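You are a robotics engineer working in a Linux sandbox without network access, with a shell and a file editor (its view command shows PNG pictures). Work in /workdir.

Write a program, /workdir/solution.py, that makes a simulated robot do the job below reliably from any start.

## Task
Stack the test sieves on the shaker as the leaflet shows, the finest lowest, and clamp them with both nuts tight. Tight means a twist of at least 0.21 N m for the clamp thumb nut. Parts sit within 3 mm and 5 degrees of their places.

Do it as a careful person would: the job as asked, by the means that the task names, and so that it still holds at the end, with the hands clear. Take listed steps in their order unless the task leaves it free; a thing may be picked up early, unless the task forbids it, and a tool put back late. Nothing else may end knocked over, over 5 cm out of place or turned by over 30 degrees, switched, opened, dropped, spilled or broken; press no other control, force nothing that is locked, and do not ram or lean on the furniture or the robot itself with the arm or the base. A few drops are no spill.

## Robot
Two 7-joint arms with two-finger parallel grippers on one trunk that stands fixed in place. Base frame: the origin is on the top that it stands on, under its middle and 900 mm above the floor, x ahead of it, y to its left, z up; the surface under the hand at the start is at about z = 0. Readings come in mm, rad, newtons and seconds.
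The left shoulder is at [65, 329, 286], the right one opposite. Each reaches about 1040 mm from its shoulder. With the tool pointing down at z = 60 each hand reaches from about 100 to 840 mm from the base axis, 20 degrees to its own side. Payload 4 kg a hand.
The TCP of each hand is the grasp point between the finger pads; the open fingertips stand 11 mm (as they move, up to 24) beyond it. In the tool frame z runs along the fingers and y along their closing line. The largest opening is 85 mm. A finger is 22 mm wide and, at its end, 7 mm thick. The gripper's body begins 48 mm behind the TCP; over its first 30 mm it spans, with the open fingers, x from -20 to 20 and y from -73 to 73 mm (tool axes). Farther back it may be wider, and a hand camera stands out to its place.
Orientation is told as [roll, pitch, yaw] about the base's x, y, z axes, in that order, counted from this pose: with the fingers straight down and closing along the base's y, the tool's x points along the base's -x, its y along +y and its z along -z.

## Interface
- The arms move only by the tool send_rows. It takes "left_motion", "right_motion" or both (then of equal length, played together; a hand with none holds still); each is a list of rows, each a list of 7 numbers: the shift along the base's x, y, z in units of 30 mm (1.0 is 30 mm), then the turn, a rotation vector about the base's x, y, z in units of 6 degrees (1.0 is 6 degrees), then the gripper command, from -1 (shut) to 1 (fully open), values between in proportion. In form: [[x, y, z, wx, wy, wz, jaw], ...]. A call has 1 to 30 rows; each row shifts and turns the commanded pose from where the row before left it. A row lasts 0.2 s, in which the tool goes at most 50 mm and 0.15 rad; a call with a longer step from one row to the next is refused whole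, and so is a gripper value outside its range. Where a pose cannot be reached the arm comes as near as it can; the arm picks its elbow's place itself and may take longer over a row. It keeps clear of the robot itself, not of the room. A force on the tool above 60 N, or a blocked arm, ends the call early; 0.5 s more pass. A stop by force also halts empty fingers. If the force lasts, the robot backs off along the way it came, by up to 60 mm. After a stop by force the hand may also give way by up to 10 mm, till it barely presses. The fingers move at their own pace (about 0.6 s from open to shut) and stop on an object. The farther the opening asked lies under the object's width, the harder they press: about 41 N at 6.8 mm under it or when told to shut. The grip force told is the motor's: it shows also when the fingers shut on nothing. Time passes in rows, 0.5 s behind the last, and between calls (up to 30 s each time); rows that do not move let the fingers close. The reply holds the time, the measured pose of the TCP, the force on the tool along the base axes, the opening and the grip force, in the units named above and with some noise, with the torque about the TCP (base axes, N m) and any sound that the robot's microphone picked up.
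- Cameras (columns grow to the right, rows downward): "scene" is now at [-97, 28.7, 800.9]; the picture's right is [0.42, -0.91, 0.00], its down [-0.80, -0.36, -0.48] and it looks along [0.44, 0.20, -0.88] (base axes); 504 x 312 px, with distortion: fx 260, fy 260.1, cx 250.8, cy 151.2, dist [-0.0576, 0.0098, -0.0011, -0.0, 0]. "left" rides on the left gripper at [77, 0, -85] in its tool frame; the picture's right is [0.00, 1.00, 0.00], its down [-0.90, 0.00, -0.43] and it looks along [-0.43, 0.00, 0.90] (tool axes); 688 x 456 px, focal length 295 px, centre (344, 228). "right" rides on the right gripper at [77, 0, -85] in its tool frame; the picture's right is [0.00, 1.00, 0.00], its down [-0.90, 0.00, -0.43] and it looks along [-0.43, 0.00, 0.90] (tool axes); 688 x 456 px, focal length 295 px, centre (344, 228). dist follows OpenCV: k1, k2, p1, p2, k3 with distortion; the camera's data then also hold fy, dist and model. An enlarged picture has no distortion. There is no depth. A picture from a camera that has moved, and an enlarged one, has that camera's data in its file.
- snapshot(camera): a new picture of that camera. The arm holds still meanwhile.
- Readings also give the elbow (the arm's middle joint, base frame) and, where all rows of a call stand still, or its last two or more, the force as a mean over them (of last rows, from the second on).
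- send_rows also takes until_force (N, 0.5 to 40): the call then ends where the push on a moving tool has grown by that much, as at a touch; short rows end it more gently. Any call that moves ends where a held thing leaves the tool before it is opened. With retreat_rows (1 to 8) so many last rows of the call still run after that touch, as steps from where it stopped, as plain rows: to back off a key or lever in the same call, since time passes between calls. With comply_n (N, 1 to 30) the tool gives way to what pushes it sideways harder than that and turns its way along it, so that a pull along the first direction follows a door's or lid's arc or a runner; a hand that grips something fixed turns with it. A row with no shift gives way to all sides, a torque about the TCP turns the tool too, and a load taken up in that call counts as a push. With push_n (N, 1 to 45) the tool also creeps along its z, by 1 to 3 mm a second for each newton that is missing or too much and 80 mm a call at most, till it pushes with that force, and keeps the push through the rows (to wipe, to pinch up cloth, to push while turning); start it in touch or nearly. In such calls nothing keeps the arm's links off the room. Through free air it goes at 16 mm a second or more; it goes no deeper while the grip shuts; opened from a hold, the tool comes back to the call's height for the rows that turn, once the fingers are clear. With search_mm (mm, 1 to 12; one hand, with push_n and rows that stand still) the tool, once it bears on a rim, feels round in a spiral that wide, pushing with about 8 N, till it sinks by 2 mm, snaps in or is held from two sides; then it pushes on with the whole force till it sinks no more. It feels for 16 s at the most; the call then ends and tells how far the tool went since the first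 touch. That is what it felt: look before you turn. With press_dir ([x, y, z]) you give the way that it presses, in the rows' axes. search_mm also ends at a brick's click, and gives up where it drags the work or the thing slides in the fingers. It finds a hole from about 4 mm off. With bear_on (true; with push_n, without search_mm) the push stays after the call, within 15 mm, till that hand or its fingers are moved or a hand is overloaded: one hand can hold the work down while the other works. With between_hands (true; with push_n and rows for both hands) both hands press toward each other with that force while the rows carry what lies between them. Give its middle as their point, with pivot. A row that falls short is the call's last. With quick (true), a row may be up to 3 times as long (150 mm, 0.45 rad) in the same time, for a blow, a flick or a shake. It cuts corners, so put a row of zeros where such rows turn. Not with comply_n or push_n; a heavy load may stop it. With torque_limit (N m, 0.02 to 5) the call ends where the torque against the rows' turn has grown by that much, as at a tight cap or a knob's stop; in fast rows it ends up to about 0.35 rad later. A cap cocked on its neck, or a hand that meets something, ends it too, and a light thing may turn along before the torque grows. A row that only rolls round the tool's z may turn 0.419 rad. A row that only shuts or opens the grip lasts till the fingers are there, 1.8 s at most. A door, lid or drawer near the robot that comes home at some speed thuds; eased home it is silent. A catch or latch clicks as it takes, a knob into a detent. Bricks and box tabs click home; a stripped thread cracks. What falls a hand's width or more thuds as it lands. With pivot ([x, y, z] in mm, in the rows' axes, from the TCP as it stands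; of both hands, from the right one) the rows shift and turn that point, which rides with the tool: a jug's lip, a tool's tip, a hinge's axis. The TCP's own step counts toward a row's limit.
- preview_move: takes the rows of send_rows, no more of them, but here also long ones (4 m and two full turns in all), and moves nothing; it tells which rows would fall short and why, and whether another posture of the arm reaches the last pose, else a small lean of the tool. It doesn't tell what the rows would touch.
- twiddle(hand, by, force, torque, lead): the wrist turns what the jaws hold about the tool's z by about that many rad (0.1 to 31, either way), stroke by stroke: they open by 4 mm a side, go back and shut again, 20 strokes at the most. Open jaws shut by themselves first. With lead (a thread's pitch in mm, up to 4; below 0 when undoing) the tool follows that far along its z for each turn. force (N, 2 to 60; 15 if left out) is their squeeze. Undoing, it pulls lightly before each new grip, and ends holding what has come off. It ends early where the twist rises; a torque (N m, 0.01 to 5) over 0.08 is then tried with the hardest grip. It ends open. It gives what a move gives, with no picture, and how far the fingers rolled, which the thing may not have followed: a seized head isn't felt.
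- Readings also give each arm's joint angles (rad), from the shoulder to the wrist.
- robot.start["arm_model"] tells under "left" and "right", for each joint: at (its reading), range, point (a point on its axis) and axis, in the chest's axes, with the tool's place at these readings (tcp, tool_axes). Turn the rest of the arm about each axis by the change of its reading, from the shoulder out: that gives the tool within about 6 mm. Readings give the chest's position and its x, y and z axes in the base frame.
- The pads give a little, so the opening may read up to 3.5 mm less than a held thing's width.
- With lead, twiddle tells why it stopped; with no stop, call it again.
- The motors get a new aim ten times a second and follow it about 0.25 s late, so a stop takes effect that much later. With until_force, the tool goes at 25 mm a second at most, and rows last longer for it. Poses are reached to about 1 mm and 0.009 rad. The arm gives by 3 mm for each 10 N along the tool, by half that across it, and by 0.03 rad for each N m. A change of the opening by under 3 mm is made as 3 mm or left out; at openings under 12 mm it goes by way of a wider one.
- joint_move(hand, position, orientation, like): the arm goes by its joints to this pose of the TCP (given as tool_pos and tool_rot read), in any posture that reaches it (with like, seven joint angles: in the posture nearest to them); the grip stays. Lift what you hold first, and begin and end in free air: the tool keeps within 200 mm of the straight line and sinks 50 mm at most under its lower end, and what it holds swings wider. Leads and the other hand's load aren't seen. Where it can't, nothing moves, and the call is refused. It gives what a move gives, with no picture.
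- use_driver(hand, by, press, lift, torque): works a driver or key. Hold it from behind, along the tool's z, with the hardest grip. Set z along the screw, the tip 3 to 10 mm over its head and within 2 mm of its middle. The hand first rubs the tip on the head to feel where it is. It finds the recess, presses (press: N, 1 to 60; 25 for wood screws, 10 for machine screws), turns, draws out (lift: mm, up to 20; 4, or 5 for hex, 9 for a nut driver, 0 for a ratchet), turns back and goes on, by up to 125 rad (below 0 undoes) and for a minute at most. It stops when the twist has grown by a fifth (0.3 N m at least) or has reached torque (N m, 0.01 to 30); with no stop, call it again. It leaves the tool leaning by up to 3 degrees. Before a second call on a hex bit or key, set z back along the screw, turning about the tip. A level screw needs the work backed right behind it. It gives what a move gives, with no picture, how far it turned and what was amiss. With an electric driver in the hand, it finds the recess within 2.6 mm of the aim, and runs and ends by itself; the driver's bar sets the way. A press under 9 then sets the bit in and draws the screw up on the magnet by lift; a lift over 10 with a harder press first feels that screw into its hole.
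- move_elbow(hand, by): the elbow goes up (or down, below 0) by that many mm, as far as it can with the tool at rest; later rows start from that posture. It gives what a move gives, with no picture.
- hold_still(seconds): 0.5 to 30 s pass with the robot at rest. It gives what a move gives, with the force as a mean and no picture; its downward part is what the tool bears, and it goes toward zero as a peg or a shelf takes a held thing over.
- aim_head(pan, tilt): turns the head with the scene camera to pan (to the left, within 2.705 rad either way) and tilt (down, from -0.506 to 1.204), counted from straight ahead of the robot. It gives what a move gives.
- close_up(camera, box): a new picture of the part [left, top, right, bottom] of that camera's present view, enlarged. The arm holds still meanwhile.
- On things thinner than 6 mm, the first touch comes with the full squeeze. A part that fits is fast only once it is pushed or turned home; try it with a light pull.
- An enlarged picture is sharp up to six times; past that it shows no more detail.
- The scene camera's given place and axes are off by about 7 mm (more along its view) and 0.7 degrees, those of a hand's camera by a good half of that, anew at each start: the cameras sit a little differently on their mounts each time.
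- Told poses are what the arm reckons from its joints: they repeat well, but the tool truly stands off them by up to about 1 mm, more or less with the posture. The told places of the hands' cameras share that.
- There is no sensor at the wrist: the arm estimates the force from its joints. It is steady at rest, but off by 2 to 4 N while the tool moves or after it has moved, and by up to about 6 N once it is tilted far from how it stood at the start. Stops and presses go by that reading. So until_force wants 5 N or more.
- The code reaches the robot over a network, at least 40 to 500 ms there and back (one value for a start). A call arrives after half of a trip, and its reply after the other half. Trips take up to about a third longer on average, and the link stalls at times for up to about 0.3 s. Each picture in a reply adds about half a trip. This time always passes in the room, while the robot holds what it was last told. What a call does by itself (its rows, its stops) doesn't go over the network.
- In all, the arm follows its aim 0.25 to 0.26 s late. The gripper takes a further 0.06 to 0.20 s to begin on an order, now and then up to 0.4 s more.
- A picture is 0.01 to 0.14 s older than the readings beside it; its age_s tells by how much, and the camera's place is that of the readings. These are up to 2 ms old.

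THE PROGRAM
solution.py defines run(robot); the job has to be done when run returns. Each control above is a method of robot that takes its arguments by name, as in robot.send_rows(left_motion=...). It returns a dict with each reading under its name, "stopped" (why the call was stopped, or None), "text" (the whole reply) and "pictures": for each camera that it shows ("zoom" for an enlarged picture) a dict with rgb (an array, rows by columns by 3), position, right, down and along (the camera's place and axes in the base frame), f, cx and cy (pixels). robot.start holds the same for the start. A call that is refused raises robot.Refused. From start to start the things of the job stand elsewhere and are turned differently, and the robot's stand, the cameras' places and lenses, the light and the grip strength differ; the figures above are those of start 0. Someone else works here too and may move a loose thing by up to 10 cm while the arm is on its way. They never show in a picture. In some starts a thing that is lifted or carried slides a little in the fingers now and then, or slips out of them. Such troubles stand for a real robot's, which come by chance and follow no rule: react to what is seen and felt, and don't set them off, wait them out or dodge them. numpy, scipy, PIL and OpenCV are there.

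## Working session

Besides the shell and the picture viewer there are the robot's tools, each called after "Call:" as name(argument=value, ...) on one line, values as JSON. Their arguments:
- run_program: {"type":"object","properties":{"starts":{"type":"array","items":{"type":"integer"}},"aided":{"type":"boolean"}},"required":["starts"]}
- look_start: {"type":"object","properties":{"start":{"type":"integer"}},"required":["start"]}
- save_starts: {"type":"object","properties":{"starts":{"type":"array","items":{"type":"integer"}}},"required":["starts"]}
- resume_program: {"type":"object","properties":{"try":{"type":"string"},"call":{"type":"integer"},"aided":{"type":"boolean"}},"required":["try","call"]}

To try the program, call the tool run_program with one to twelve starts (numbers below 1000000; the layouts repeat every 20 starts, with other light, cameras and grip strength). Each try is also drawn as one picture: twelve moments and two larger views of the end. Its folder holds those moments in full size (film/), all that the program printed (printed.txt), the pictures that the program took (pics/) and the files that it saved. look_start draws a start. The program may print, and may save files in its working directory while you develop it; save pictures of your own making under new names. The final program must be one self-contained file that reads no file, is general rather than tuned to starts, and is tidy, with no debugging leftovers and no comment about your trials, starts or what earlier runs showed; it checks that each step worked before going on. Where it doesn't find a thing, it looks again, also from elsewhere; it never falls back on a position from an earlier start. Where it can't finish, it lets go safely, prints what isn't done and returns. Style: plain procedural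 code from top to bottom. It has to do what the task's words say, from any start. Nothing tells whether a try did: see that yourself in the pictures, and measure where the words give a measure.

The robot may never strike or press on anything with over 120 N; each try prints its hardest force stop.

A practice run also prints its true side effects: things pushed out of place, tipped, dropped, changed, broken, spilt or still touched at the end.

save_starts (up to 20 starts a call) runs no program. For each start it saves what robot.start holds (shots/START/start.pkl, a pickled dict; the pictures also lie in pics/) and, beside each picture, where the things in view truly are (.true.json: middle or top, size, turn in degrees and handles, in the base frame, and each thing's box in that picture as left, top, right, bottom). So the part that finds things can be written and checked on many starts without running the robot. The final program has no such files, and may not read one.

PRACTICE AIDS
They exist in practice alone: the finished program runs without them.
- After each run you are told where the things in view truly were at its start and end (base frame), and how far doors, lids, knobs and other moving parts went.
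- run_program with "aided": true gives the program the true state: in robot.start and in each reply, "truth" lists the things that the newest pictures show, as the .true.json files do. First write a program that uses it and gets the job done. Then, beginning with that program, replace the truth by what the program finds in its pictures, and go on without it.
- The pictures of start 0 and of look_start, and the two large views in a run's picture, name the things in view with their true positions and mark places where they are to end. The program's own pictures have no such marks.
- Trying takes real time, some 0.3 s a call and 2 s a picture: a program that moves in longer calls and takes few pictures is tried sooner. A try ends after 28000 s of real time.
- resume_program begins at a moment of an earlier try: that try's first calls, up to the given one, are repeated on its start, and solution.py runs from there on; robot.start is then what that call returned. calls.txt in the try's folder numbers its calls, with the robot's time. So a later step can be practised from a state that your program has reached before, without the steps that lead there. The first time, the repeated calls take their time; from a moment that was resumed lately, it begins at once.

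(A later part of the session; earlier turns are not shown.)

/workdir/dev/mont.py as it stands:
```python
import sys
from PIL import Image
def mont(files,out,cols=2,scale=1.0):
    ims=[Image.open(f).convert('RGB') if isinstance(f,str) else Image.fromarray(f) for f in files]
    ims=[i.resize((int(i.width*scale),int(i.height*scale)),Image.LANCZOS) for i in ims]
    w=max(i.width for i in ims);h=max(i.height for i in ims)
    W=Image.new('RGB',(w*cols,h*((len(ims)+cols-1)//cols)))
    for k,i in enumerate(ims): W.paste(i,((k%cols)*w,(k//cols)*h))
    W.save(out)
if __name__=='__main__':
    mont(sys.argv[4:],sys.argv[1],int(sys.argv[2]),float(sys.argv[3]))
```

View /workdir/dev/m.png

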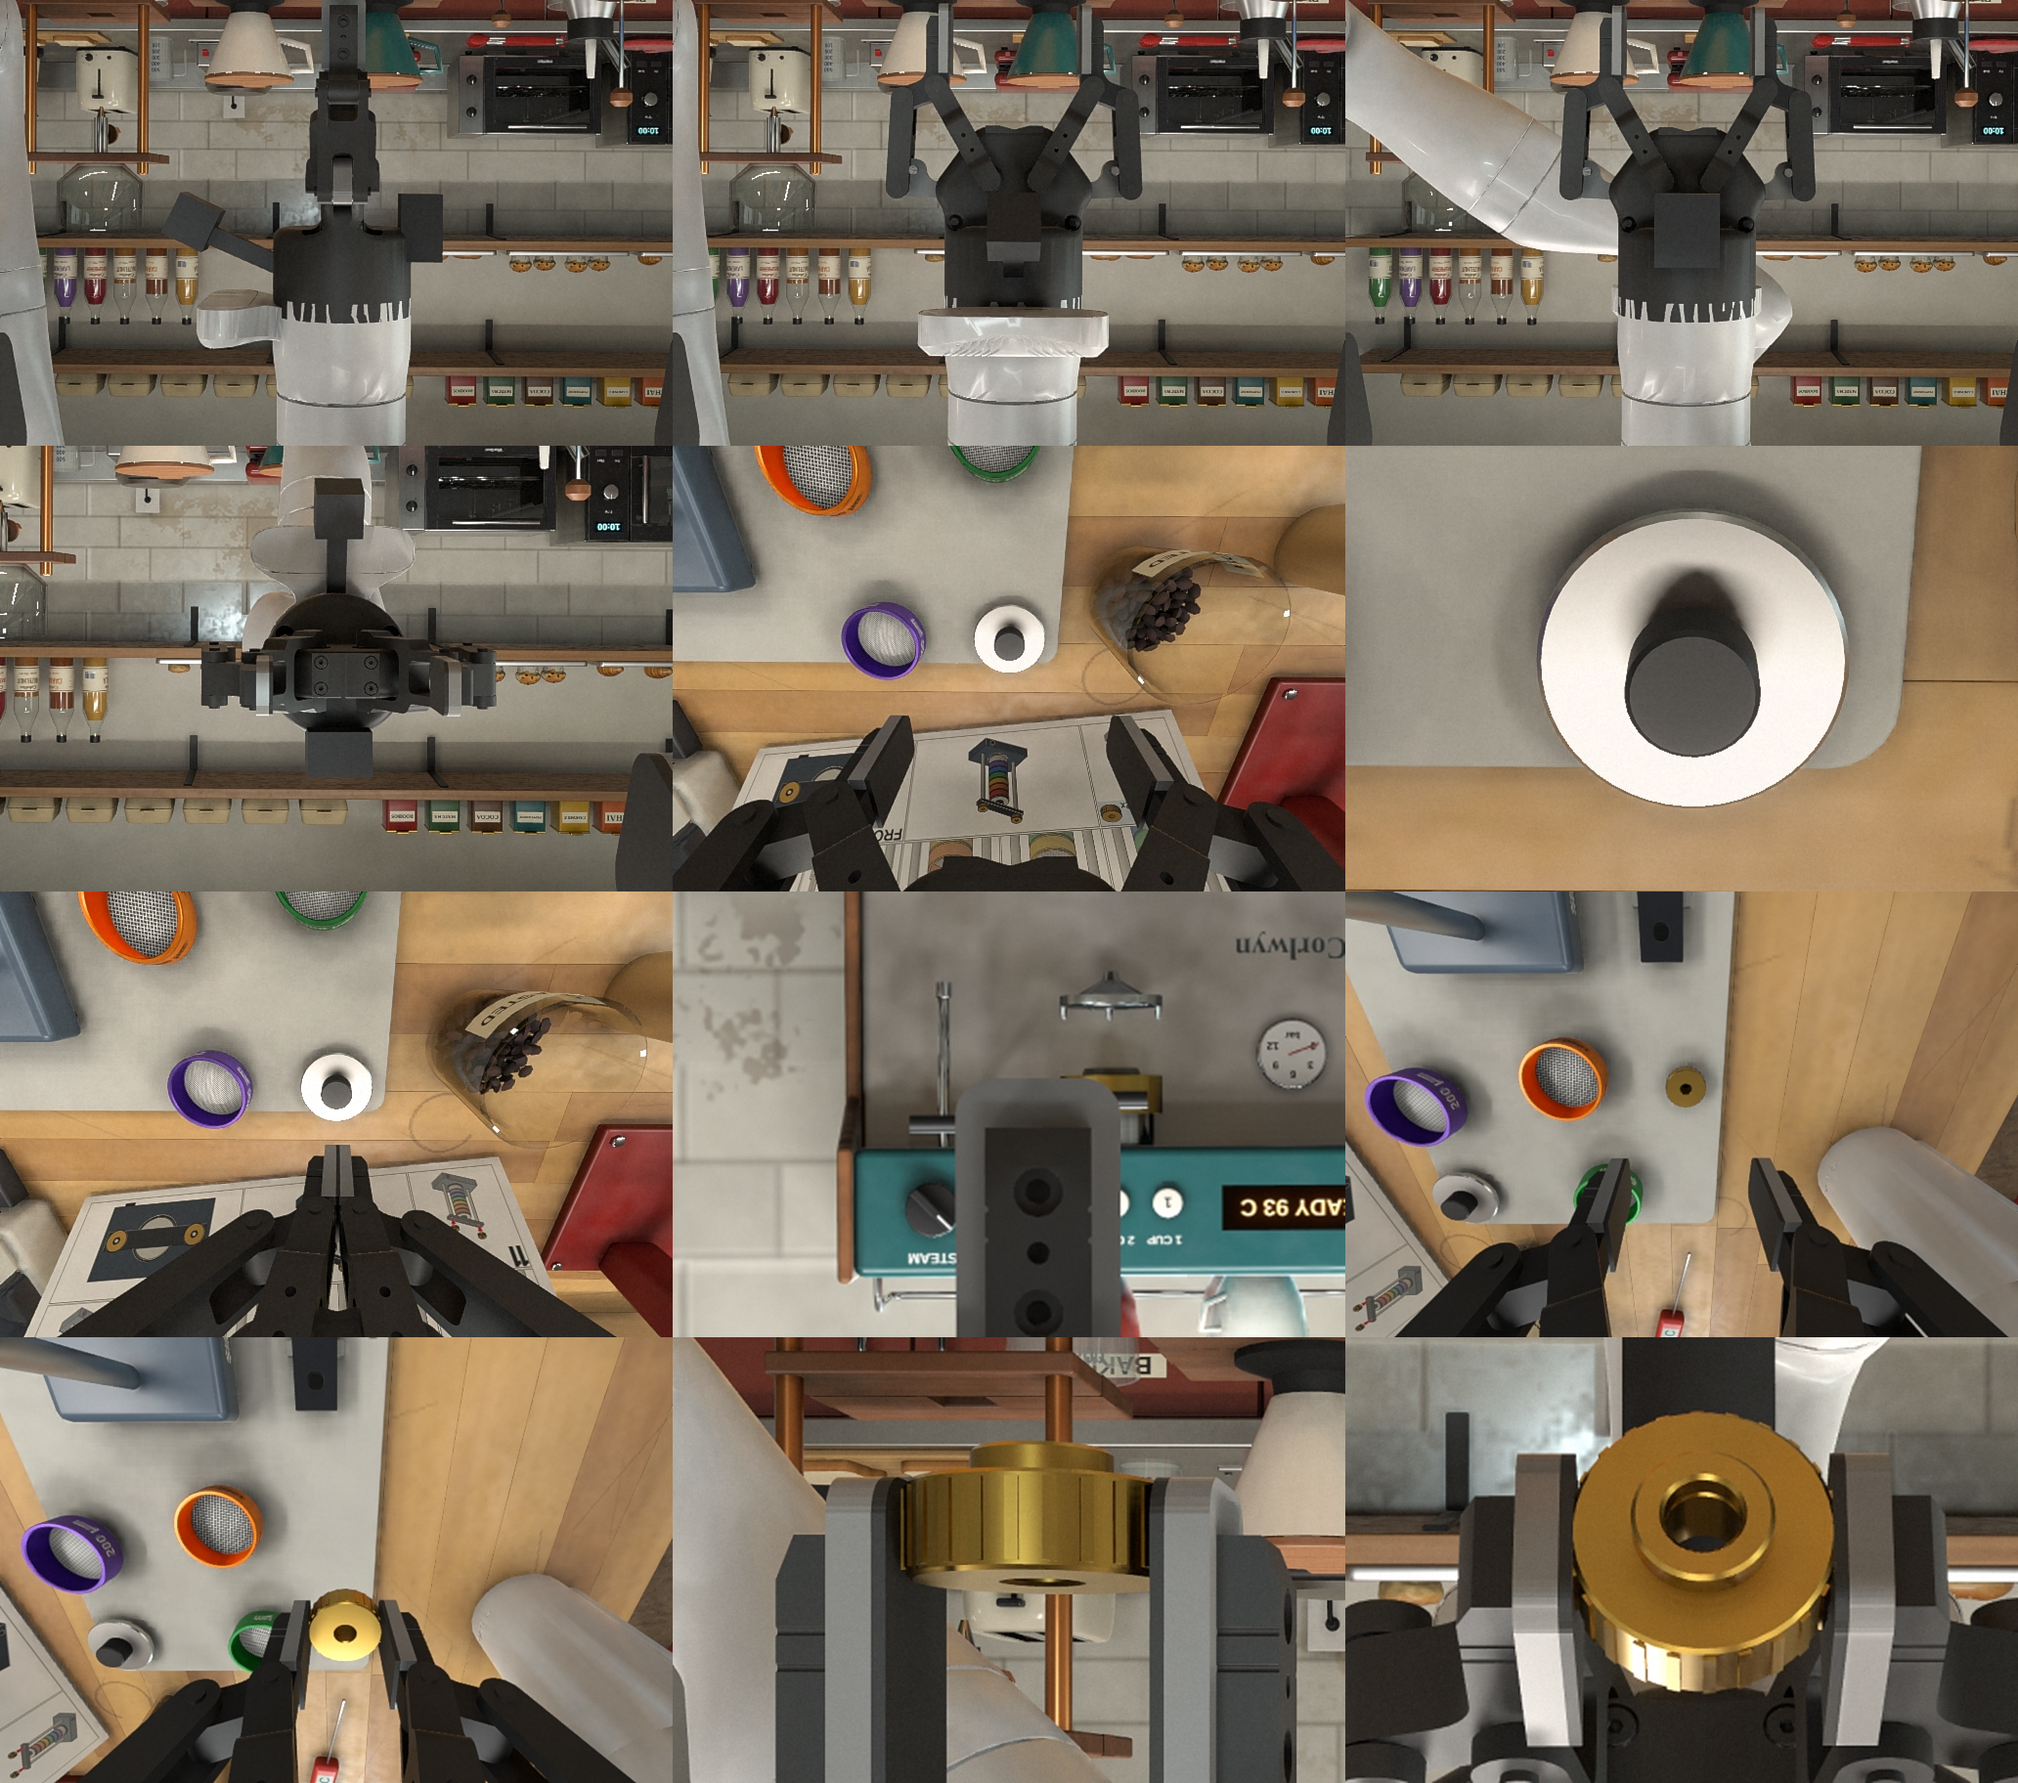

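```bash
cd /workdir; cat > dev/kin.py <<'E'
import numpy as np, pickle, time
from scipy.spatial.transform import Rotation as Rot
R0=np.diag([-1.,1,-1])
def ori(roll=0,pitch=0,yaw=0):
    return Rot.from_euler('xyz',[roll,pitch,yaw],degrees=True).as_matrix()@R0
def rotv(v):
    a=np.linalg.norm(v)
    if a<1e-12: return np.eye(3)
    x,y,z=v/a; K=np.array([[0,-z,y],[z,0,-x],[-y,x,0]])
    return np.eye(3)+np.sin(a)*K+(1-np.cos(a))*K@K
def fk(m,chest,q):
    R=np.eye(3);t=np.array(chest,float);P=[];A=[]
    for k in range(7):
        p=np.array(m['point'][k]);a=np.array(m['axis'][k])
        P.append(R@p+t);A.append(R@a)
        Q=rotv(a/np.linalg.norm(a)*(q[k]-m['at'][k]))
        t=t+R@(p-Q@p);R=R@Q
    return R@m['tcp']+t,R@np.array(m['tool_axes']).T,np.array(P),np.array(A)
def wrap(a): return (a+np.pi)%(2*np.pi)-np.pi
def ik(m,chest,p,R,q):
    q=np.array(q,float)
    for it in range(60):
        t,Q,P,A=fk(m,chest,q)
        e=np.r_[(p-t)/300,Rot.from_matrix(R@Q.T).as_rotvec()]
        if np.linalg.norm(e)<1e-3: return q
        J=np.r_[np.cross(A,t-P).T/300,A.T]; J[:,2]=0
        d=J.T@np.linalg.solve(J@J.T+1e-3*np.eye(6),e)
        q+=d*min(1,0.5/np.abs(d).max())
    return None
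E
cat > /tmp/a.py <<'E'
exec(open('dev/kin.py').read())
np.set_printoptions(precision=2,suppress=True,linewidth=150)
for s in (0,2,7):
  d=pickle.load(open(f'shots/{s}/start.pkl','rb'))
  for side in ('left','right'):
    m=d['arm_model'][side]; c=d['chest position']
    print(side,np.array(m['at']))
    for q in ([0,0,0,0,0,0,0],[0,.5,0,1.5,0,1.14,0],[0,.5,0,1.5,0,1.14,1],[1,.5,0,1.5,0,1.14,0],[np.pi,-.5,np.pi,1.5,0,1.14,0]):
        t,R,P,A=fk(m,c,q); print(q,t,Rot.from_matrix(R@R0).as_euler('xyz',degrees=True),P[3])
E
python3 /tmp/a.py | head -26; python3 - <<'E'
import pickle,numpy as np
np.set_printoptions(precision=2,suppress=True,linewidth=150)
for s in range(20):
    d=pickle.load(open(f'/workdir/shots/{s}/start.pkl','rb'))
    print(s,d['left_joint angles'],d['right_joint angles'],d['left_tool_rot'],[ (round(p['f'],1),p['cx'],p['cy'],p['rgb'].shape[:2]) for p in d['pictures'].values()], d['chest position'])
E
```

```text
left [ 1.68 -0.36  1.16  1.75  0.33  1.54  2.59]
[0, 0, 0, 0, 0, 0, 0] [  60.04  328.71 1330.36] [180.  -0.  -0.] [ 59.99 335.47 706.46]
[0, 0.5, 0, 1.5, 0, 1.14, 0] [548.   328.66 214.68] [   0.      0.09 -179.99] [261.72 335.46 654.98]
[0, 0.5, 0, 1.5, 0, 1.14, 1] [548.01 328.72 214.68] [ -0.08   0.05 122.71] [261.72 335.46 654.98]
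[1, 0.5, 0, 1.5, 0, 1.14, 0] [322.46 -81.32 214.68] [  0.     0.09 122.71] [173.5  163.26 654.98]
[3.141592653589793, -0.5, 3.141592653589793, 1.5, 0, 1.14, 0] [547.99 305.18 214.64] [  -0.      0.09 -180.  ] [261.72 311.95 654.93]
right [ 0.73  0.3  -0.04  1.28  0.01  1.57  2.37]
[0, 0, 0, 0, 0, 0, 0] [  60.13 -328.49 1330.41] [180.   0.  -0.] [  59.96 -335.3   706.52]
[0, 0.5, 0, 1.5, 0, 1.14, 0] [ 547.95 -328.52  214.65] [  0.     0.09 179.99] [ 261.72 -335.3   655.03]
[0, 0.5, 0, 1.5, 0, 1.14, 1] [ 547.96 -328.59  214.65] [   0.07    0.05 -122.71] [ 261.72 -335.3   655.03]
[1, 0.5, 0, 1.5, 0, 1.14, 0] [322.48  81.44 214.65] [   0.      0.09 -122.71] [ 173.53 -163.07  655.03]
[3.141592653589793, -0.5, 3.141592653589793, 1.5, 0, 1.14, 0] [ 547.91 -304.94  214.69] [  0.     0.09 179.99] [ 261.66 -311.7   655.05]
left [ 2.16 -0.74  1.27  1.56  0.72  1.78  2.33]
[0, 0, 0, 0, 0, 0, 0] [  60.13  328.75 1330.18] [-180.      0.     -0.01] [ 60.07 335.46 706.38]
[0, 0.5, 0, 1.5, 0, 1.14, 0] [548.04 328.73 214.51] [   0.      0.09 -180.  ] [261.79 335.45 654.82]
[0, 0.5, 0, 1.5, 0, 1.14, 1] [548.1  328.75 214.51] [ -0.07   0.05 122.7 ] [261.79 335.45 654.82]
[1, 0.5, 0, 1.5, 0, 1.14, 0] [322.53 -81.31 214.51] [  0.     0.09 122.7 ] [173.53 163.19 654.82]
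[3.141592653589793, -0.5, 3.141592653589793, 1.5, 0, 1.14, 0] [547.95 305.27 214.52] [ -0.     0.08 180.  ] [261.75 311.98 654.87]
right [ 0.31  0.4  -0.38  1.34  0.15  1.43  2.46]
[0, 0, 0, 0, 0, 0, 0] [  60.09 -328.65 1330.28] [180.    -0.     0.01] [  59.98 -335.3   706.42]
[0, 0.5, 0, 1.5, 0, 1.14, 0] [ 547.98 -328.69  214.56] [ -0.     0.1  179.99] [ 261.74 -335.3   654.91]
[0, 0.5, 0, 1.5, 0, 1.14, 1] [ 548.08 -328.69  214.56] [   0.08    0.05 -122.72] [ 261.74 -335.3   654.91]
[1, 0.5, 0, 1.5, 0, 1.14, 0] [322.65  81.38 214.56] [  -0.      0.1  -122.72] [ 173.54 -163.06  654.91]
[3.141592653589793, -0.5, 3.141592653589793, 1.5, 0, 1.14, 0] [ 548.02 -305.31  214.46] [ -0.     0.08 179.99] [ 261.85 -311.91  654.86]
left [-0.01  0.21 -0.45  1.66  0.09  1.29  2.69]
[0, 0, 0, 0, 0, 0, 0] [  59.82  328.8  1330.39] [-180.   -0.   -0.] [ 59.98 335.46 706.55]
0 [1.677, -0.36, 1.161, 1.754, 0.326, 1.538, 2.585] [0.731, 0.295, -0.044, 1.279, 0.014, 1.567, 2.37] [-0.002, 0.0, 0.004] [(260.0, 250.8, 151.2, (312, 504)), (294.9, 344.0, 228.0, (456, 688)), (294.9, 344.0, 228.0, (456, 688))] [0.0, 0.1, 285.7]
1 [-0.106, 0.276, -0.66, 1.566, 0.171, 1.36, 2.569] [-0.654, 0.576, -1.339, 1.503, 0.56, 1.503, 2.457] [0.0, 0.0, 0.0] [(214.2, 250.8, 151.2, (312, 504)), (294.9, 344.0, 228.0, (456, 688)), (294.9, 344.0, 228.0, (456, 688))] [0.1, -0.1, 285.8]
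2 [2.162, -0.737, 1.269, 1.557, 0.717, 1.784, 2.334] [0.307, 0.394, -0.382, 1.339, 0.145, 1.435, 2.461] [0.002, 0.0, 0.0] [(279.1, 250.8, 151.2, (312, 504)), (294.9, 344.0, 228.0, (456, 688)), (294.9, 344.0, 228.0, (456, 688))] [0.0, 0.1, 285.6]
3 [0.197, 0.099, -0.431, 1.532, 0.042, 1.518, 2.513] [-0.663, 0.572, -1.295, 1.576, 0.555, 1.417, 2.464] [0.0, 0.0, 0.0] [(240.5, 250.8, 151.2, (312, 504)), (294.9, 344.0, 228.0, (456, 688)), (294.9, 344.0, 228.0, (456, 688))] [-0.1, -0.1, 285.9]
4 [-0.328, 0.377, -0.723, 1.506, 0.251, 1.353, 2.728] [0.138, 0.351, -0.527, 1.381, 0.175, 1.457, 2.482] [0.0, 0.0, 0.0] [(258.9, 250.8, 151.2, (312, 504)), (294.9, 344.0, 228.0, (456, 688)), (294.9, 344.0, 228.0, (456, 688))] [0.1, -0.1, 285.8]
5 [-0.319, 0.463, -0.833, 1.491, 0.346, 1.34, 2.601] [0.419, 0.211, -0.328, 1.438, 0.068, 1.503, 2.395] [0.0, 0.0, 0.0] [(252.2, 250.8, 151.2, (312, 504)), (294.9, 344.0, 228.0, (456, 688)), (294.9, 344.0, 228.0, (456, 688))] [0.1, 0.0, 285.8]
6 [-0.077, 0.408, -0.787, 1.566, 0.297, 1.293, 2.389] [-0.656, 0.59, -1.293, 1.599, 0.574, 1.395, 2.443] [0.002, 0.002, 0.0] [(238.7, 250.8, 151.2, (312, 504)), (294.9, 344.0, 228.0, (456, 688)), (294.9, 344.0, 228.0, (456, 688))] [0.0, -0.1, 285.8]
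7 [-0.014, 0.209, -0.445, 1.66, 0.094, 1.295, 2.693] [0.316, 0.374, -0.333, 1.375, 0.12, 1.414, 2.496] [0.0, 0.002, 0.0] [(250.8, 250.8, 151.2, (312, 504)), (294.9, 344.0, 228.0, (456, 688)), (294.9, 344.0, 228.0, (456, 688))] [0.0, 0.1, 285.8]
8 [-0.08, 0.281, -0.632, 1.576, 0.169, 1.339, 2.566] [-0.082, 0.326, -0.737, 1.442, 0.218, 1.457, 2.489] [0.0, 0.0, 0.002] [(266.7, 250.8, 151.2, (312, 504)), (294.9, 344.0, 228.0, (456, 688)), (294.9, 344.0, 228.0, (456, 688))] [-0.1, 0.0, 285.8]
9 [0.473, 0.209, -0.262, 1.456, 0.052, 1.482, 2.409] [2.059, -0.475, 1.278, 1.637, 0.456, 1.644, 2.361] [-0.002, 0.0, 0.0] [(260.7, 250.8, 151.2, (312, 504)), (294.9, 344.0, 228.0, (456, 688)), (294.9, 344.0, 228.0, (456, 688))] [-0.0, 0.0, 285.7]
10 [2.087, -0.574, 1.581, 1.775, 0.583, 1.393, 2.519] [0.162, 0.354, -0.497, 1.395, 0.164, 1.431, 2.487] [-0.002, 0.0, 0.002] [(236.6, 250.8, 151.2, (312, 504)), (294.9, 344.0, 228.0, (456, 688)), (294.9, 344.0, 228.0, (456, 688))] [0.1, 0.0, 285.7]
11 [0.314, 0.152, -0.372, 1.477, 0.056, 1.524, 2.456] [-0.597, 0.353, -1.29, 1.513, 0.339, 1.529, 2.452] [0.0, 0.0, 0.0] [(266.5, 250.8, 151.2, (312, 504)), (294.9, 344.0, 228.0, (456, 688)), (294.9, 344.0, 228.0, (456, 688))] [0.2, 0.0, 285.9]
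12 [-0.01, 0.201, -0.475, 1.452, 0.091, 1.513, 2.681] [-0.272, 0.269, -0.852, 1.489, 0.202, 1.475, 2.56] [0.0, 0.003, 0.0] [(220.2, 250.8, 151.2, (312, 504)), (294.9, 344.0, 228.0, (456, 688)), (294.9, 344.0, 228.0, (456, 688))] [0.1, -0.1, 285.7]
13 [-0.576, 0.417, -1.381, 1.459, 0.407, 1.597, 2.365] [0.133, 0.325, -0.496, 1.398, 0.154, 1.457, 2.519] [-0.002, 0.0, 0.0] [(224.0, 250.8, 151.2, (312, 504)), (294.9, 344.0, 228.0, (456, 688)), (294.9, 344.0, 228.0, (456, 688))] [-0.1, -0.1, 285.8]
14 [0.271, 0.377, -0.393, 1.381, 0.143, 1.412, 2.477] [-0.654, 0.335, -1.314, 1.531, 0.323, 1.525, 2.484] [0.0, 0.0, 0.003] [(235.5, 250.8, 151.2, (312, 504)), (294.9, 344.0, 228.0, (456, 688)), (294.9, 344.0, 228.0, (456, 688))] [0.0, -0.1, 285.8]
15 [-0.288, 0.391, -0.688, 1.524, 0.253, 1.316, 2.714] [-0.108, 0.316, -0.74, 1.48, 0.213, 1.428, 2.506] [0.0, -0.002, 0.002] [(244.5, 250.8, 151.2, (312, 504)), (294.9, 344.0, 228.0, (456, 688)), (294.9, 344.0, 228.0, (456, 688))] [0.0, 0.0, 285.7]
16 [-0.646, 0.45, -1.201, 1.422, 0.419, 1.546, 2.613] [-0.182, 0.318, -0.836, 1.435, 0.234, 1.492, 2.492] [0.0, -0.002, 0.002] [(217.6, 250.8, 151.2, (312, 504)), (294.9, 344.0, 228.0, (456, 688)), (294.9, 344.0, 228.0, (456, 688))] [-0.2, 0.1, 285.9]
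17 [-0.74, 0.483, -1.257, 1.578, 0.464, 1.421, 2.587] [0.202, 0.126, -0.461, 1.517, 0.056, 1.51, 2.48] [0.0, 0.0, 0.0] [(238.3, 250.8, 151.2, (312, 504)), (294.9, 344.0, 228.0, (456, 688)), (294.9, 344.0, 228.0, (456, 688))] [-0.0, -0.0, 285.7]
18 [-0.496, 0.412, -1.3, 1.443, 0.394, 1.578, 2.36] [0.003, 0.354, -0.689, 1.4, 0.225, 1.464, 2.456] [-0.004, -0.002, 0.005] [(239.3, 250.8, 151.2, (312, 504)), (294.9, 344.0, 228.0, (456, 688)), (294.9, 344.0, 228.0, (456, 688))] [-0.1, 0.0, 285.8]
19 [2.14, -0.618, 1.168, 1.655, 0.569, 1.73, 2.19] [0.649, 0.304, -0.127, 1.527, 0.04, 1.314, 2.361] [0.0, 0.002, 0.002] [(263.9, 250.8, 151.2, (312, 504)), (294.9, 344.0, 228.0, (456, 688)), (294.9, 344.0, 228.0, (456, 688))] [-0.0, -0.0, 285.7]
```

```bash
cd /workdir; cat > dev/base2.py <<'E'
ST={}
def pose(side):
    st=ST['last']
    return np.array(st[side+'_tool_pos'],float),Rot.from_euler('xyz',st[side+'_tool_rot']).as_matrix()@R0
def init(robot):
    ST['last']=robot.start; ST['robot']=robot; ST['model']=robot.start.get('arm_model'); ST['chest']=robot.start['chest position']
    ST['cmd']={s:pose(s) for s in('left','right')}; ST['jaw']={s:robot.start[s+'_opening']/42.5-1 if robot.start[s+'_gripper_force']<5 else -1 for s in('left','right')}; ST['log']=[]
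def posture(side,p,R):
    m=ST['model'][side]; b=m['point'][0]; w=p-R[:,2]*309
    a=np.arctan2(w[1]-b[1],w[0]-b[0])
    q=np.array([a*np.sign(m['axis'][0][2]),.5,0,1.5,0,1.14,0])
    t,Q,P,A=fk(m,ST['chest'],q)
    q[6]=np.arctan2(np.cross(Q[:,0],R[:,0])@A[6],Q[:,0]@R[:,0])
    q=ik(m,ST['chest'],p,R,q)
    return None if q is None else wrap(q)
def rep(side,what,r):
    print(side,what,'->',r[side+'_tool_pos'],r[side+'_tool_rot'],'F',r[side+'_contact_force'],r[side+'_opening'],r[side+'_joint angles'],r['stopped'],r['time'])
def swing(side,p,R):
    p=np.array(p,float); q=posture(side,p,R); robot=ST['robot']
    t=time.time()
    try: r=robot.joint_move(hand=side,position=p.tolist(),orientation=Rot.from_matrix(R@R0).as_euler('xyz').tolist(),like=q.tolist())
    except robot.Refused as e: print('REFUSED',p,np.round(q,2),e); return None
    ST['last']=r; ST['cmd'][side]=(p,R); rep(side,f'swing {p} {np.round(q,2)} {time.time()-t:.1f}s',r); return r
def line(side,p,R=None,jaw=None,step=40,hold=0,**kw):
    p0,Rc=ST['cmd'][side]; p=np.array(p,float); R=Rc if R is None else R
    if jaw is not None: ST['jaw'][side]=jaw
    jaw=max(-1,min(1,ST['jaw'][side]))
    d=p-p0; w=Rot.from_matrix(R@Rc.T).as_rotvec()
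    n=int(max(1,np.ceil(np.linalg.norm(d)/step),np.ceil(np.linalg.norm(w)/0.13)))
    rows=[[float(v) for v in [*(d/n/30),*(np.degrees(w)/n/6),jaw]]]*n+[[0,0,0,0,0,0,jaw]]*hold
    while rows:
        r=ST['robot'].send_rows(**{side+'_motion':rows[:30]},**kw); rows=rows[30:]
        ST['last']=r; rep(side,f'line {np.round(p,1)}',r)
        if r['stopped']: break
    ST['cmd'][side]=pose(side) if r['stopped'] else (p,R)
    return r
def grip(side,jaw): return line(side,ST['cmd'][side][0],jaw=jaw)
def snap(c,box=None,tag=''):
    robot=ST['robot']
    q=robot.snapshot(camera=c) if box is None else robot.close_up(camera=c,box=box)
    ST['truth']=q.get('truth')
    pic=dict(q['pictures'][c if box is None else 'zoom']); pic['cam']=c; pic['tag']=tag; pic['truth']=q.get('truth')
    if c!='scene': pic['pose']=pose(c); pic['opening']=ST['last'][c+'_opening']
    ST['log'].append(pic); return pic
def zoom_at(c,P,half,tag=''):
    p,R=pose(c); C=p+R@[77,0,-85]; v=R.T@(np.array(P)-C)
    x=v[1]; y=v@[-.903,0,-.43]; z=v@[-.43,0,.903]
    u,w=344+295*x/z,228+295*y/z; h=295*half/z
    return snap(c,[int(max(0,u-1.5*h)),int(max(0,w-h)),int(min(688,u+1.5*h)),int(min(456,w+h))],tag)
def save(): pickle.dump(ST['log'],open('out.pkl','wb'))
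E
cat dev/kin.py dev/base2.py > solution.py; cat >> solution.py <<'E'
def run(robot):
    init(robot)
    swing('left',[250,560,450],ori(0,0,90))
    for side,s in (('right',1),('left',-1)):
        if side=='left': swing('right',[250,-560,450],ori(0,0,-90))
        for p,o in (([330,-120,350],(0,20,10)),([400,-120,350],(0,-10,-10)),([330,-200,350],(0,15,-80)),([330,-120,350],(0,20,-170)),([330,-30,350],(0,20,-260)),([330,-60,350],(0,-10,-260)),([330,-60,350],(25,20,-170)),([330,-200,350],(-25,20,-170))):
            r=swing(side,[p[0],s*p[1],p[2]],ori(s*o[0],o[1],s*o[2]))
            if r: snap(side,tag='cal')
    swing('left',[250,560,450],ori(0,0,90))
    r=robot.aim_head(pan=0,tilt=1.1); ST['last']=r
    snap('scene')
    swing('right',[350,-100,330],ori(0,0,-45))
    p=np.array([350,-100,330.])
    for d in ([0,0,0],[0,0,-20],[.5,0,0],[.5,0,0],[0,.5,0],[0,.5,0],[-.3,0,0],[0,0,0],[0,0,-1],[0,0,-1],[10,0,0],[0,0,0],[-10,0,0],[0,0,0]):
        p=p+d; line('right',p,step=10)
    r=robot.hold_still(seconds=2); rep('right','hold',r)
    save()
E
```

```text
(no output)
```

Call:
run_program(starts=[2,0], aided=true)

```text
start 2: the program ran to its end; ended at 122 s after 53 calls; force stops 0; side effects: none; picture: runs/006_start2/film.png
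truly, at the start (base frame, mm): sieve shaker middle [350.0, 80.0, 123.0], turned -90.0 degrees; catch pan middle [363.0, -66.0, 25.0], turned -75.0 degrees; test sieve middle [439.0, 252.0, 25.0], turned -55.0 degrees; test sieve middle [211.0, -57.0, 25.0], turned 17.0 degrees; test sieve middle [303.0, 340.0, 25.0], turned 97.0 degrees; test sieve middle [452.0, -39.0, 25.0], turned 32.0 degrees; test sieve middle [323.0, 230.0, 25.0], turned -10.0 degrees; test sieve middle [327.0, -223.0, 25.0], turned -167.0 degrees; sieve lid middle [440.0, 349.0, 24.0], turned -108.0 degrees; clamp bar middle [250.0, 80.0, 25.0], turned -90.0 degrees; clamp thumb nut middle [235.0, 238.0, 20.0], turned -32.0 degrees; clamp thumb nut middle [235.0, -195.0, 20.0], turned -90.0 degrees; print key middle [593.0, -60.0, 79.0], slid to -0.0 (shut 0.0, open 3.0); label printer cover middle [661.0, -20.0, 91.0], turned to -0.0 degrees (shut 0.0, open 95.0); sieve stack leaflet middle [636.0, 309.0, 133.0], turned -83.0 degrees; roasted bean jar middle [410.0, 450.0, 50.0], turned -90.0 degrees
truly, at the end (base frame, mm): sieve shaker middle [350.0, 80.0, 123.0], turned -90.0 degrees; catch pan middle [363.0, -66.0, 25.0], turned -75.0 degrees; test sieve middle [439.0, 252.0, 25.0], turned -55.0 degrees; test sieve middle [211.0, -57.0, 25.0], turned 17.0 degrees; test sieve middle [303.0, 340.0, 25.0], turned 97.0 degrees; test sieve middle [452.0, -39.0, 25.0], turned 32.0 degrees; test sieve middle [323.0, 230.0, 25.0], turned -10.0 degrees; test sieve middle [327.0, -223.0, 25.0], turned -167.0 degrees; sieve lid middle [440.0, 349.0, 24.0], turned -108.0 degrees; clamp bar middle [250.0, 80.0, 25.0], turned -90.0 degrees; clamp thumb nut middle [235.0, 238.0, 20.0], turned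 -32.0 degrees; clamp thumb nut middle [235.0, -195.0, 20.0], turned -90.0 degrees; print key middle [593.0, -60.0, 79.0], slid to -0.0 (shut 0.0, open 3.0); sieve board middle [335.0, 80.0, 10.0], turned -90.0 degrees; label printer cover middle [661.0, -20.0, 91.0], turned to -0.0 degrees (shut 0.0, open 95.0); label printer middle [610.0, -20.0, 51.0], turned -90.0 degrees
truly, parts that move: print key slides from 0 (shut) to 3 (open) mm: -0 at the start, -0 to -0 on the way, -0 at the end; label printer cover turns from 0 (shut) to 95 (open) degrees: -0 at the start, -0 to -0 on the way, -0 at the end; sealer jaw turns from -24 (shut) to 0 (open) degrees: -24 at the start, -24 to -24 on the way, -24 at the end
0.0, 0.0] 85.3 [0.621, 0.147, -0.056, 1.627, 0.009, 1.363, 1.679] None 103.8
right line [ 350. -100.  330.] -> [350.4, -99.8, 329.6] [0.005, 0.0, -0.785] F [-1.6, 0.0, 0.0] 85.3 [0.62, 0.147, -0.056, 1.627, 0.007, 1.363, 1.681] None 104.8
right line [ 350. -100.  310.] -> [350.0, -100.1, 309.6] [0.002, 0.0, -0.785] F [-1.0, 0.4, 0.1] 85.3 [0.616, 0.159, -0.059, 1.677, 0.009, 1.304, 1.679] None 106.1
right line [ 350.5 -100.   310. ] -> [350.1, -100.0, 309.8] [0.003, 0.0, -0.785] F [-1.2, 0.3, 0.1] 85.3 [0.616, 0.159, -0.059, 1.677, 0.009, 1.304, 1.679] None 107.1
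right line [ 351. -100.  310.] -> [351.1, -100.3, 309.9] [0.003, 0.0, -0.785] F [-1.0, 0.4, 0.2] 85.3 [0.616, 0.161, -0.058, 1.674, 0.009, 1.304, 1.681] None 108.2
right line [351.  -99.5 310. ] -> [350.8, -99.0, 309.8] [0.003, 0.0, -0.785] F [-1.3, 0.1, 0.1] 85.3 [0.618, 0.162, -0.059, 1.672, 0.009, 1.304, 1.679] None 109.2
right line [351. -99. 310.] -> [350.9, -99.1, 309.7] [0.003, 0.0, -0.785] F [-1.3, 0.2, 0.0] 85.3 [0.618, 0.162, -0.059, 1.672, 0.009, 1.304, 1.679] None 110.3
right line [350.7 -99.  310. ] -> [350.9, -99.1, 309.7] [0.003, 0.0, -0.785] F [-1.3, 0.1, 0.1] 85.3 [0.618, 0.162, -0.059, 1.672, 0.009, 1.304, 1.679] None 111.3
right line [350.7 -99.  310. ] -> [350.9, -99.1, 309.7] [0.003, 0.0, -0.785] F [-1.2, 0.1, 0.1] 85.3 [0.618, 0.162, -0.059, 1.672, 0.009, 1.304, 1.679] None 112.4
right line [350.7 -99.  309. ] -> [350.9, -99.4, 308.8] [0.003, 0.0, -0.785] F [-1.2, 0.1, -0.1] 85.3 [0.616, 0.162, -0.059, 1.676, 0.009, 1.302, 1.679] None 113.4
right line [350.7 -99.  308. ] -> [350.8, -99.1, 307.7] [0.003, 0.0, -0.785] F [-1.0, 0.1, 0.3] 85.3 [0.616, 0.162, -0.059, 1.679, 0.01, 1.299, 1.679] None 114.5
right line [360.7 -99.  308. ] -> [360.8, -99.0, 308.0] [0.002, 0.0, -0.785] F [-1.6, 0.3, 0.2] 85.3 [0.606, 0.182, -0.054, 1.655, 0.009, 1.304, 1.695] None 115.6
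right line [360.7 -99.  308. ] -> [360.8, -99.1, 308.0] [0.003, 0.0, -0.785] F [-1.7, 0.4, 0.3] 85.3 [0.606, 0.182, -0.054, 1.656, 0.01, 1.302, 1.695] None 116.7
right line [350.7 -99.  308. ] -> [350.8, -99.4, 307.9] [0.003, 0.0, -0.785] F [-0.5, 0.2, 0.7] 85.3 [0.614, 0.162, -0.061, 1.679, 0.01, 1.299, 1.677] None 117.8
right line [350.7 -99.  308. ] -> [350.9, -99.2, 308.1] [0.003, 0.0, -0.785] F [-0.4, 0.2, 0.7] 85.3 [0.614, 0.162, -0.061, 1.677, 0.01, 1.299, 1.677] None 118.8
right hold -> [350.9, -99.2, 308.1] [0.003, 0.0, -0.785] F [-0.5, 0.2, 0.6] 85.3 [0.614, 0.162, -0.061, 1.677, 0.01, 1.299, 1.677] None 121.7

start 0: the program ran to its end; ended at 115 s after 53 calls; force stops 0; side effects: none; picture: runs/006_start0/film.png
truly, at the start (base frame, mm): sieve shaker middle [394.0, 78.0, 123.0], turned -131.0 degrees; catch pan middle [435.0, -227.0, 25.0], turned 67.0 degrees; test sieve middle [415.0, 230.0, 25.0], turned -90.0 degrees; test sieve middle [262.0, -96.0, 25.0], turned 136.0 degrees; test sieve middle [307.0, 364.0, 25.0], turned -157.0 degrees; test sieve middle [394.0, -94.0, 25.0], turned 12.0 degrees; test sieve middle [323.0, 230.0, 25.0], turned -10.0 degrees; test sieve middle [313.0, -196.0, 25.0], turned -81.0 degrees; sieve lid middle [402.0, 353.0, 24.0], turned -119.0 degrees; clamp bar middle [250.0, 80.0, 25.0], turned -90.0 degrees; clamp thumb nut middle [171.0, 338.0, 8.0], turned 24.0 degrees; clamp thumb nut middle [193.0, -209.0, 10.0], turned 27.0 degrees; roasted bean jar middle [410.0, 450.0, 50.0], turned -90.0 degrees; print key middle [593.0, -60.0, 79.0], slid to -0.0 (shut 0.0, open 3.0); sieve stack leaflet middle [606.0, 281.0, 133.0], turned -90.0 degrees; sieve board middle [335.0, 80.0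, 10.0], turned -90.0 degrees
truly, at the end (base frame, mm): sieve shaker middle [394.0, 78.0, 123.0], turned -131.0 degrees; catch pan middle [435.0, -227.0, 25.0], turned 67.0 degrees; test sieve middle [415.0, 230.0, 25.0], turned -90.0 degrees; test sieve middle [262.0, -96.0, 25.0], turned 136.0 degrees; test sieve middle [307.0, 364.0, 25.0], turned -157.0 degrees; test sieve middle [394.0, -94.0, 25.0], turned 12.0 degrees; test sieve middle [323.0, 230.0, 25.0], turned -10.0 degrees; test sieve middle [313.0, -196.0, 25.0], turned -81.0 degrees; sieve lid middle [402.0, 353.0, 24.0], turned -119.0 degrees; clamp bar middle [250.0, 80.0, 25.0], turned -90.0 degrees; clamp thumb nut middle [171.0, 338.0, 8.0], turned 24.0 degrees; clamp thumb nut middle [193.0, -209.0, 10.0], turned 27.0 degrees; print key middle [593.0, -60.0, 79.0], slid to -0.0 (shut 0.0, open 3.0); sieve board middle [335.0, 80.0, 10.0], turned -90.0 degrees; label printer cover middle [661.0, -20.0, 91.0], turned to -0.0 degrees (shut 0.0, open 95.0); label printer middle [610.0, -20.0, 51.0], turned -90.0 degrees
truly, parts that move: print key slides from 0 (shut) to 3 (open) mm: -0 at the start, -0 to -0 on the way, -0 at the end; label printer cover turns from 0 (shut) to 95 (open) degrees: -0 at the start, -0 to -0 on the way, -0 at the end; sealer jaw turns from -24 (shut) to 0 (open) degrees: -24 at the start, -24 to -24 on the way, -24 at the end
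25, -0.007, 1.37, 1.695] None 98.5
right line [ 350. -100.  330.] -> [350.0, -99.9, 330.1] [0.002, 0.004, -0.787] F [-0.3, -1.6, 0.0] 85.1 [0.688, 0.147, 0.03, 1.623, -0.007, 1.37, 1.696] None 99.5
right line [ 350. -100.  310.] -> [349.9, -100.2, 310.0] [0.0, 0.004, -0.787] F [-0.1, -1.2, 0.0] 85.1 [0.686, 0.159, 0.024, 1.676, -0.007, 1.307, 1.696] None 100.7
right line [ 350.5 -100.   310. ] -> [350.9, -100.1, 309.9] [0.002, 0.004, -0.787] F [0.2, -1.5, -0.3] 85.1 [0.684, 0.159, 0.026, 1.676, -0.007, 1.307, 1.698] None 101.6
right line [ 351. -100.  310.] -> [351.0, -100.2, 309.7] [0.002, 0.004, -0.787] F [0.2, -1.4, -0.4] 85.1 [0.684, 0.159, 0.026, 1.676, -0.007, 1.307, 1.698] None 102.5
right line [351.  -99.5 310. ] -> [350.8, -99.2, 309.9] [0.002, 0.004, -0.787] F [-0.4, -1.8, -0.5] 85.1 [0.686, 0.161, 0.024, 1.674, -0.007, 1.307, 1.695] None 103.5
right line [351. -99. 310.] -> [350.8, -99.3, 309.7] [0.002, 0.004, -0.787] F [-0.3, -1.6, -0.3] 85.1 [0.686, 0.161, 0.024, 1.674, -0.007, 1.307, 1.695] None 104.5
right line [350.7 -99.  310. ] -> [350.8, -99.3, 309.8] [0.002, 0.004, -0.787] F [-0.5, -1.7, -0.2] 85.1 [0.686, 0.161, 0.024, 1.674, -0.007, 1.307, 1.695] None 105.4
right line [350.7 -99.  310. ] -> [350.8, -99.3, 309.8] [0.002, 0.004, -0.787] F [-0.4, -1.7, -0.3] 85.1 [0.686, 0.161, 0.024, 1.674, -0.007, 1.307, 1.695] None 106.3
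right line [350.7 -99.  309. ] -> [350.9, -99.4, 308.8] [0.0, 0.004, -0.787] F [-0.2, -1.7, -1.1] 85.1 [0.686, 0.161, 0.024, 1.676, -0.007, 1.304, 1.695] None 107.3
right line [350.7 -99.  308. ] -> [350.7, -99.4, 307.8] [0.0, 0.004, -0.787] F [0.3, -1.4, -1.3] 85.1 [0.684, 0.162, 0.024, 1.679, -0.007, 1.3, 1.695] None 108.2
right line [360.7 -99.  308. ] -> [360.9, -99.0, 307.7] [0.0, 0.004, -0.787] F [-1.2, -0.2, -1.4] 85.1 [0.672, 0.182, 0.03, 1.655, -0.009, 1.306, 1.712] None 109.2
right line [360.7 -99.  308. ] -> [360.7, -98.9, 307.9] [0.002, 0.004, -0.787] F [-1.1, -0.2, -1.3] 85.1 [0.674, 0.18, 0.03, 1.656, -0.009, 1.306, 1.712] None 110.1
right line [350.7 -99.  308. ] -> [350.6, -98.9, 307.9] [0.002, 0.002, -0.787] F [-0.5, -1.8, -1.2] 85.1 [0.682, 0.162, 0.021, 1.679, -0.007, 1.3, 1.693] None 111.1
right line [350.7 -99.  308. ] -> [350.8, -98.9, 308.1] [0.002, 0.004, -0.787] F [-0.5, -2.0, -1.3] 85.1 [0.682, 0.162, 0.021, 1.677, -0.007, 1.302, 1.695] None 112.0
right hold -> [350.8, -98.9, 308.1] [0.002, 0.004, -0.787] F [-0.3, -1.9, -1.2] 85.1 [0.682, 0.162, 0.021, 1.677, -0.007, 1.302, 1.695] None 114.8
```

```bash
cd /workdir/runs/006_start0; grep -E 'swing|REFUSED' printed.txt | cut -c1-260;  cd pics;  python3 ../../../dev/mont.py /workdir/dev/m.png 4 0.72 $(ls *.png | grep -v '^000' | grep -v scene)
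```

```text
left swing [250. 560. 450.] [-0.88 -0.03  0.    1.43  0.    1.74  2.46] 5.3s -> [249.7, 559.9, 449.9] [0.002, -0.002, 1.571] F [1.1, -0.1, 0.6] 85.1 [-0.637, -0.037, 0.234, 1.436, 0.012, 1.74, 2.443] None 7.3
right swing [ 330. -120.  350.] [ 0.54  0.31  0.    1.41 -0.13  1.75  2.77] 1.7s -> [330.1, -120.3, 349.7] [-0.003, 0.351, 0.169] F [1.5, -1.5, 0.1] 85.1 [0.503, 0.311, -0.059, 1.407, -0.112, 1.749, 2.747] None 9.3
right swing [ 400. -120.  350.] [0.65 0.12 0.   1.61 0.13 1.3  2.29] 1.8s -> [399.5, -119.8, 350.3] [0.003, -0.173, -0.175] F [-1.7, -1.0, -1.0] 85.1 [0.618, 0.12, -0.033, 1.604, 0.133, 1.299, 2.288] None 12.0
right swing [ 330. -200.  350.] [ 0.17 -0.05  0.    1.8  -0.27  1.39  1.62] 2.1s -> [330.4, -199.9, 349.8] [0.004, 0.264, -1.398] F [0.9, -1.2, -0.8] 85.1 [0.195, -0.051, 0.023, 1.806, -0.267, 1.389, 1.62] None 15.3
right swing [ 330. -120.  350.] [ 0.85 -0.13  0.    1.9   0.24  1.11 -0.76] 5.4s -> [330.2, -120.0, 349.4] [0.003, 0.351, -2.962] F [-1.1, -1.4, -1.2] 85.1 [0.808, -0.129, -0.038, 1.901, 0.237, 1.103, -0.747] None 23.4
right swing [330. -30. 350.] [ 1.01  0.4   0.    1.28  0.23  1.73 -2.4 ] 4.0s -> [329.9, -29.9, 349.7] [-0.002, 0.347, 1.744] F [-1.0, -1.5, -1.2] 85.1 [1.019, 0.398, 0.012, 1.278, 0.23, 1.723, -2.398] None 29.5
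right swing [330. -60. 350.] [ 0.66  0.1   0.    1.63 -0.16  1.33 -2.02] 1.6s -> [329.6, -59.5, 349.7] [0.006, -0.175, 1.742] F [0.3, -1.6, -0.5] 85.1 [0.693, 0.105, 0.042, 1.625, -0.166, 1.337, -2.019] None 32.0
right swing [330. -60. 350.] [ 1.19  0.26  0.    1.57  0.51  1.55 -1.16] 2.5s -> [330.5, -60.1, 349.4] [0.441, 0.349, -2.969] F [-0.4, -1.7, -0.8] 85.1 [1.145, 0.264, -0.056, 1.562, 0.522, 1.555, -1.178] None 35.8
right swing [ 330. -200.  350.] [-0.08 -0.25  0.    2.08 -0.56  1.16  0.53] 4.2s -> [329.8, -199.9, 349.7] [-0.436, 0.346, -2.963] F [-0.5, 0.7, -1.0] 85.1 [-0.073, -0.25, 0.007, 2.079, -0.559, 1.159, 0.524] None 41.9
right swing [ 250. -560.  450.] [-0.88 -0.03  0.    1.43 -0.    1.74  2.46] 4.9s -> [250.0, -559.9, 450.4] [0.0, 0.0, -1.574] F [-0.2, -0.5, -0.9] 85.1 [-0.719, -0.031, 0.157, 1.431, 0.005, 1.742, 2.443] None 48.8
left swing [330. 120. 350.] [ 0.55  0.31  0.    1.41 -0.13  1.75  2.77] 3.0s -> [329.6, 119.5, 349.8] [0.003, 0.352, -0.171] F [1.6, 0.3, -0.6] 85.1 [0.51, 0.312, -0.054, 1.407, -0.113, 1.751, 2.747] None 52.6
left swing [400. 120. 350.] [0.65 0.12 0.   1.61 0.13 1.3  2.29] 1.7s -> [400.0, 120.1, 349.7] [-0.002, -0.175, 0.175] F [-0.1, 1.0, -0.6] 85.1 [0.623, 0.12, -0.028, 1.607, 0.136, 1.297, 2.286] None 55.3
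left swing [330. 200. 350.] [ 0.17 -0.05  0.    1.8  -0.27  1.39  1.62] 2.3s -> [329.7, 200.4, 350.5] [0.002, 0.267, 1.396] F [1.7, -0.2, 1.2] 85.1 [0.171, -0.049, 0.002, 1.803, -0.271, 1.398, 1.627] None 58.6
left swing [330. 120. 350.] [ 0.85 -0.13  0.    1.9   0.24  1.11 -0.76] 5.7s -> [330.2, 120.2, 349.6] [0.0, 0.349, 2.962] F [0.6, 1.1, -0.3] 85.1 [0.822, -0.131, -0.023, 1.901, 0.236, 1.103, -0.745] None 66.8
left swing [330.  30. 350.] [ 1.01  0.4   0.    1.28  0.23  1.73 -2.4 ] 4.1s -> [329.9, 30.0, 350.0] [-0.002, 0.349, -1.745] F [0.8, 0.9, 1.2] 85.1 [1.037, 0.4, 0.042, 1.276, 0.22, 1.724, -2.388] None 72.8
left swing [330.  60. 350.] [ 0.66  0.1   0.    1.63 -0.16  1.33 -2.02] 1.7s -> [329.7, 60.0, 349.4] [-0.002, -0.173, -1.74] F [1.7, 0.1, 0.8] 85.1 [0.721, 0.103, 0.07, 1.628, -0.166, 1.337, -2.019] None 75.3
left swing [330.  60. 350.] [ 1.19  0.26  0.    1.57  0.51  1.55 -1.16] 2.7s -> [330.0, 59.9, 350.1] [-0.438, 0.354, 2.964] F [-0.3, 0.8, -1.7] 85.1 [1.169, 0.257, -0.028, 1.569, 0.518, 1.546, -1.173] None 79.1
left swing [330. 200. 350.] [-0.08 -0.25  0.    2.08 -0.56  1.16  0.53] 4.8s -> [330.3, 199.8, 349.7] [0.435, 0.346, 2.966] F [-1.2, -0.3, 0.0] 85.1 [-0.037, -0.251, 0.031, 2.079, -0.548, 1.15, 0.508] None 85.2
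left swing [250. 560. 450.] [-0.88 -0.03  0.    1.43  0.    1.74  2.46] 5.3s -> [250.1, 559.7, 450.4] [-0.003, -0.002, 1.571] F [1.5, -0.5, -0.6] 85.1 [-0.7, -0.037, 0.176, 1.436, 0.005, 1.738, 2.447] None 92.1
right swing [ 350. -100.  330.] [ 0.67  0.15  0.    1.62 -0.    1.37  1.69] 3.8s -> [349.7, -99.7, 329.9] [0.0, 0.002, -0.785] F [-0.5, -1.6, -0.2] 85.1 [0.691, 0.147, 0.03, 1.625, -0.007, 1.37, 1.695] None 98.5
```

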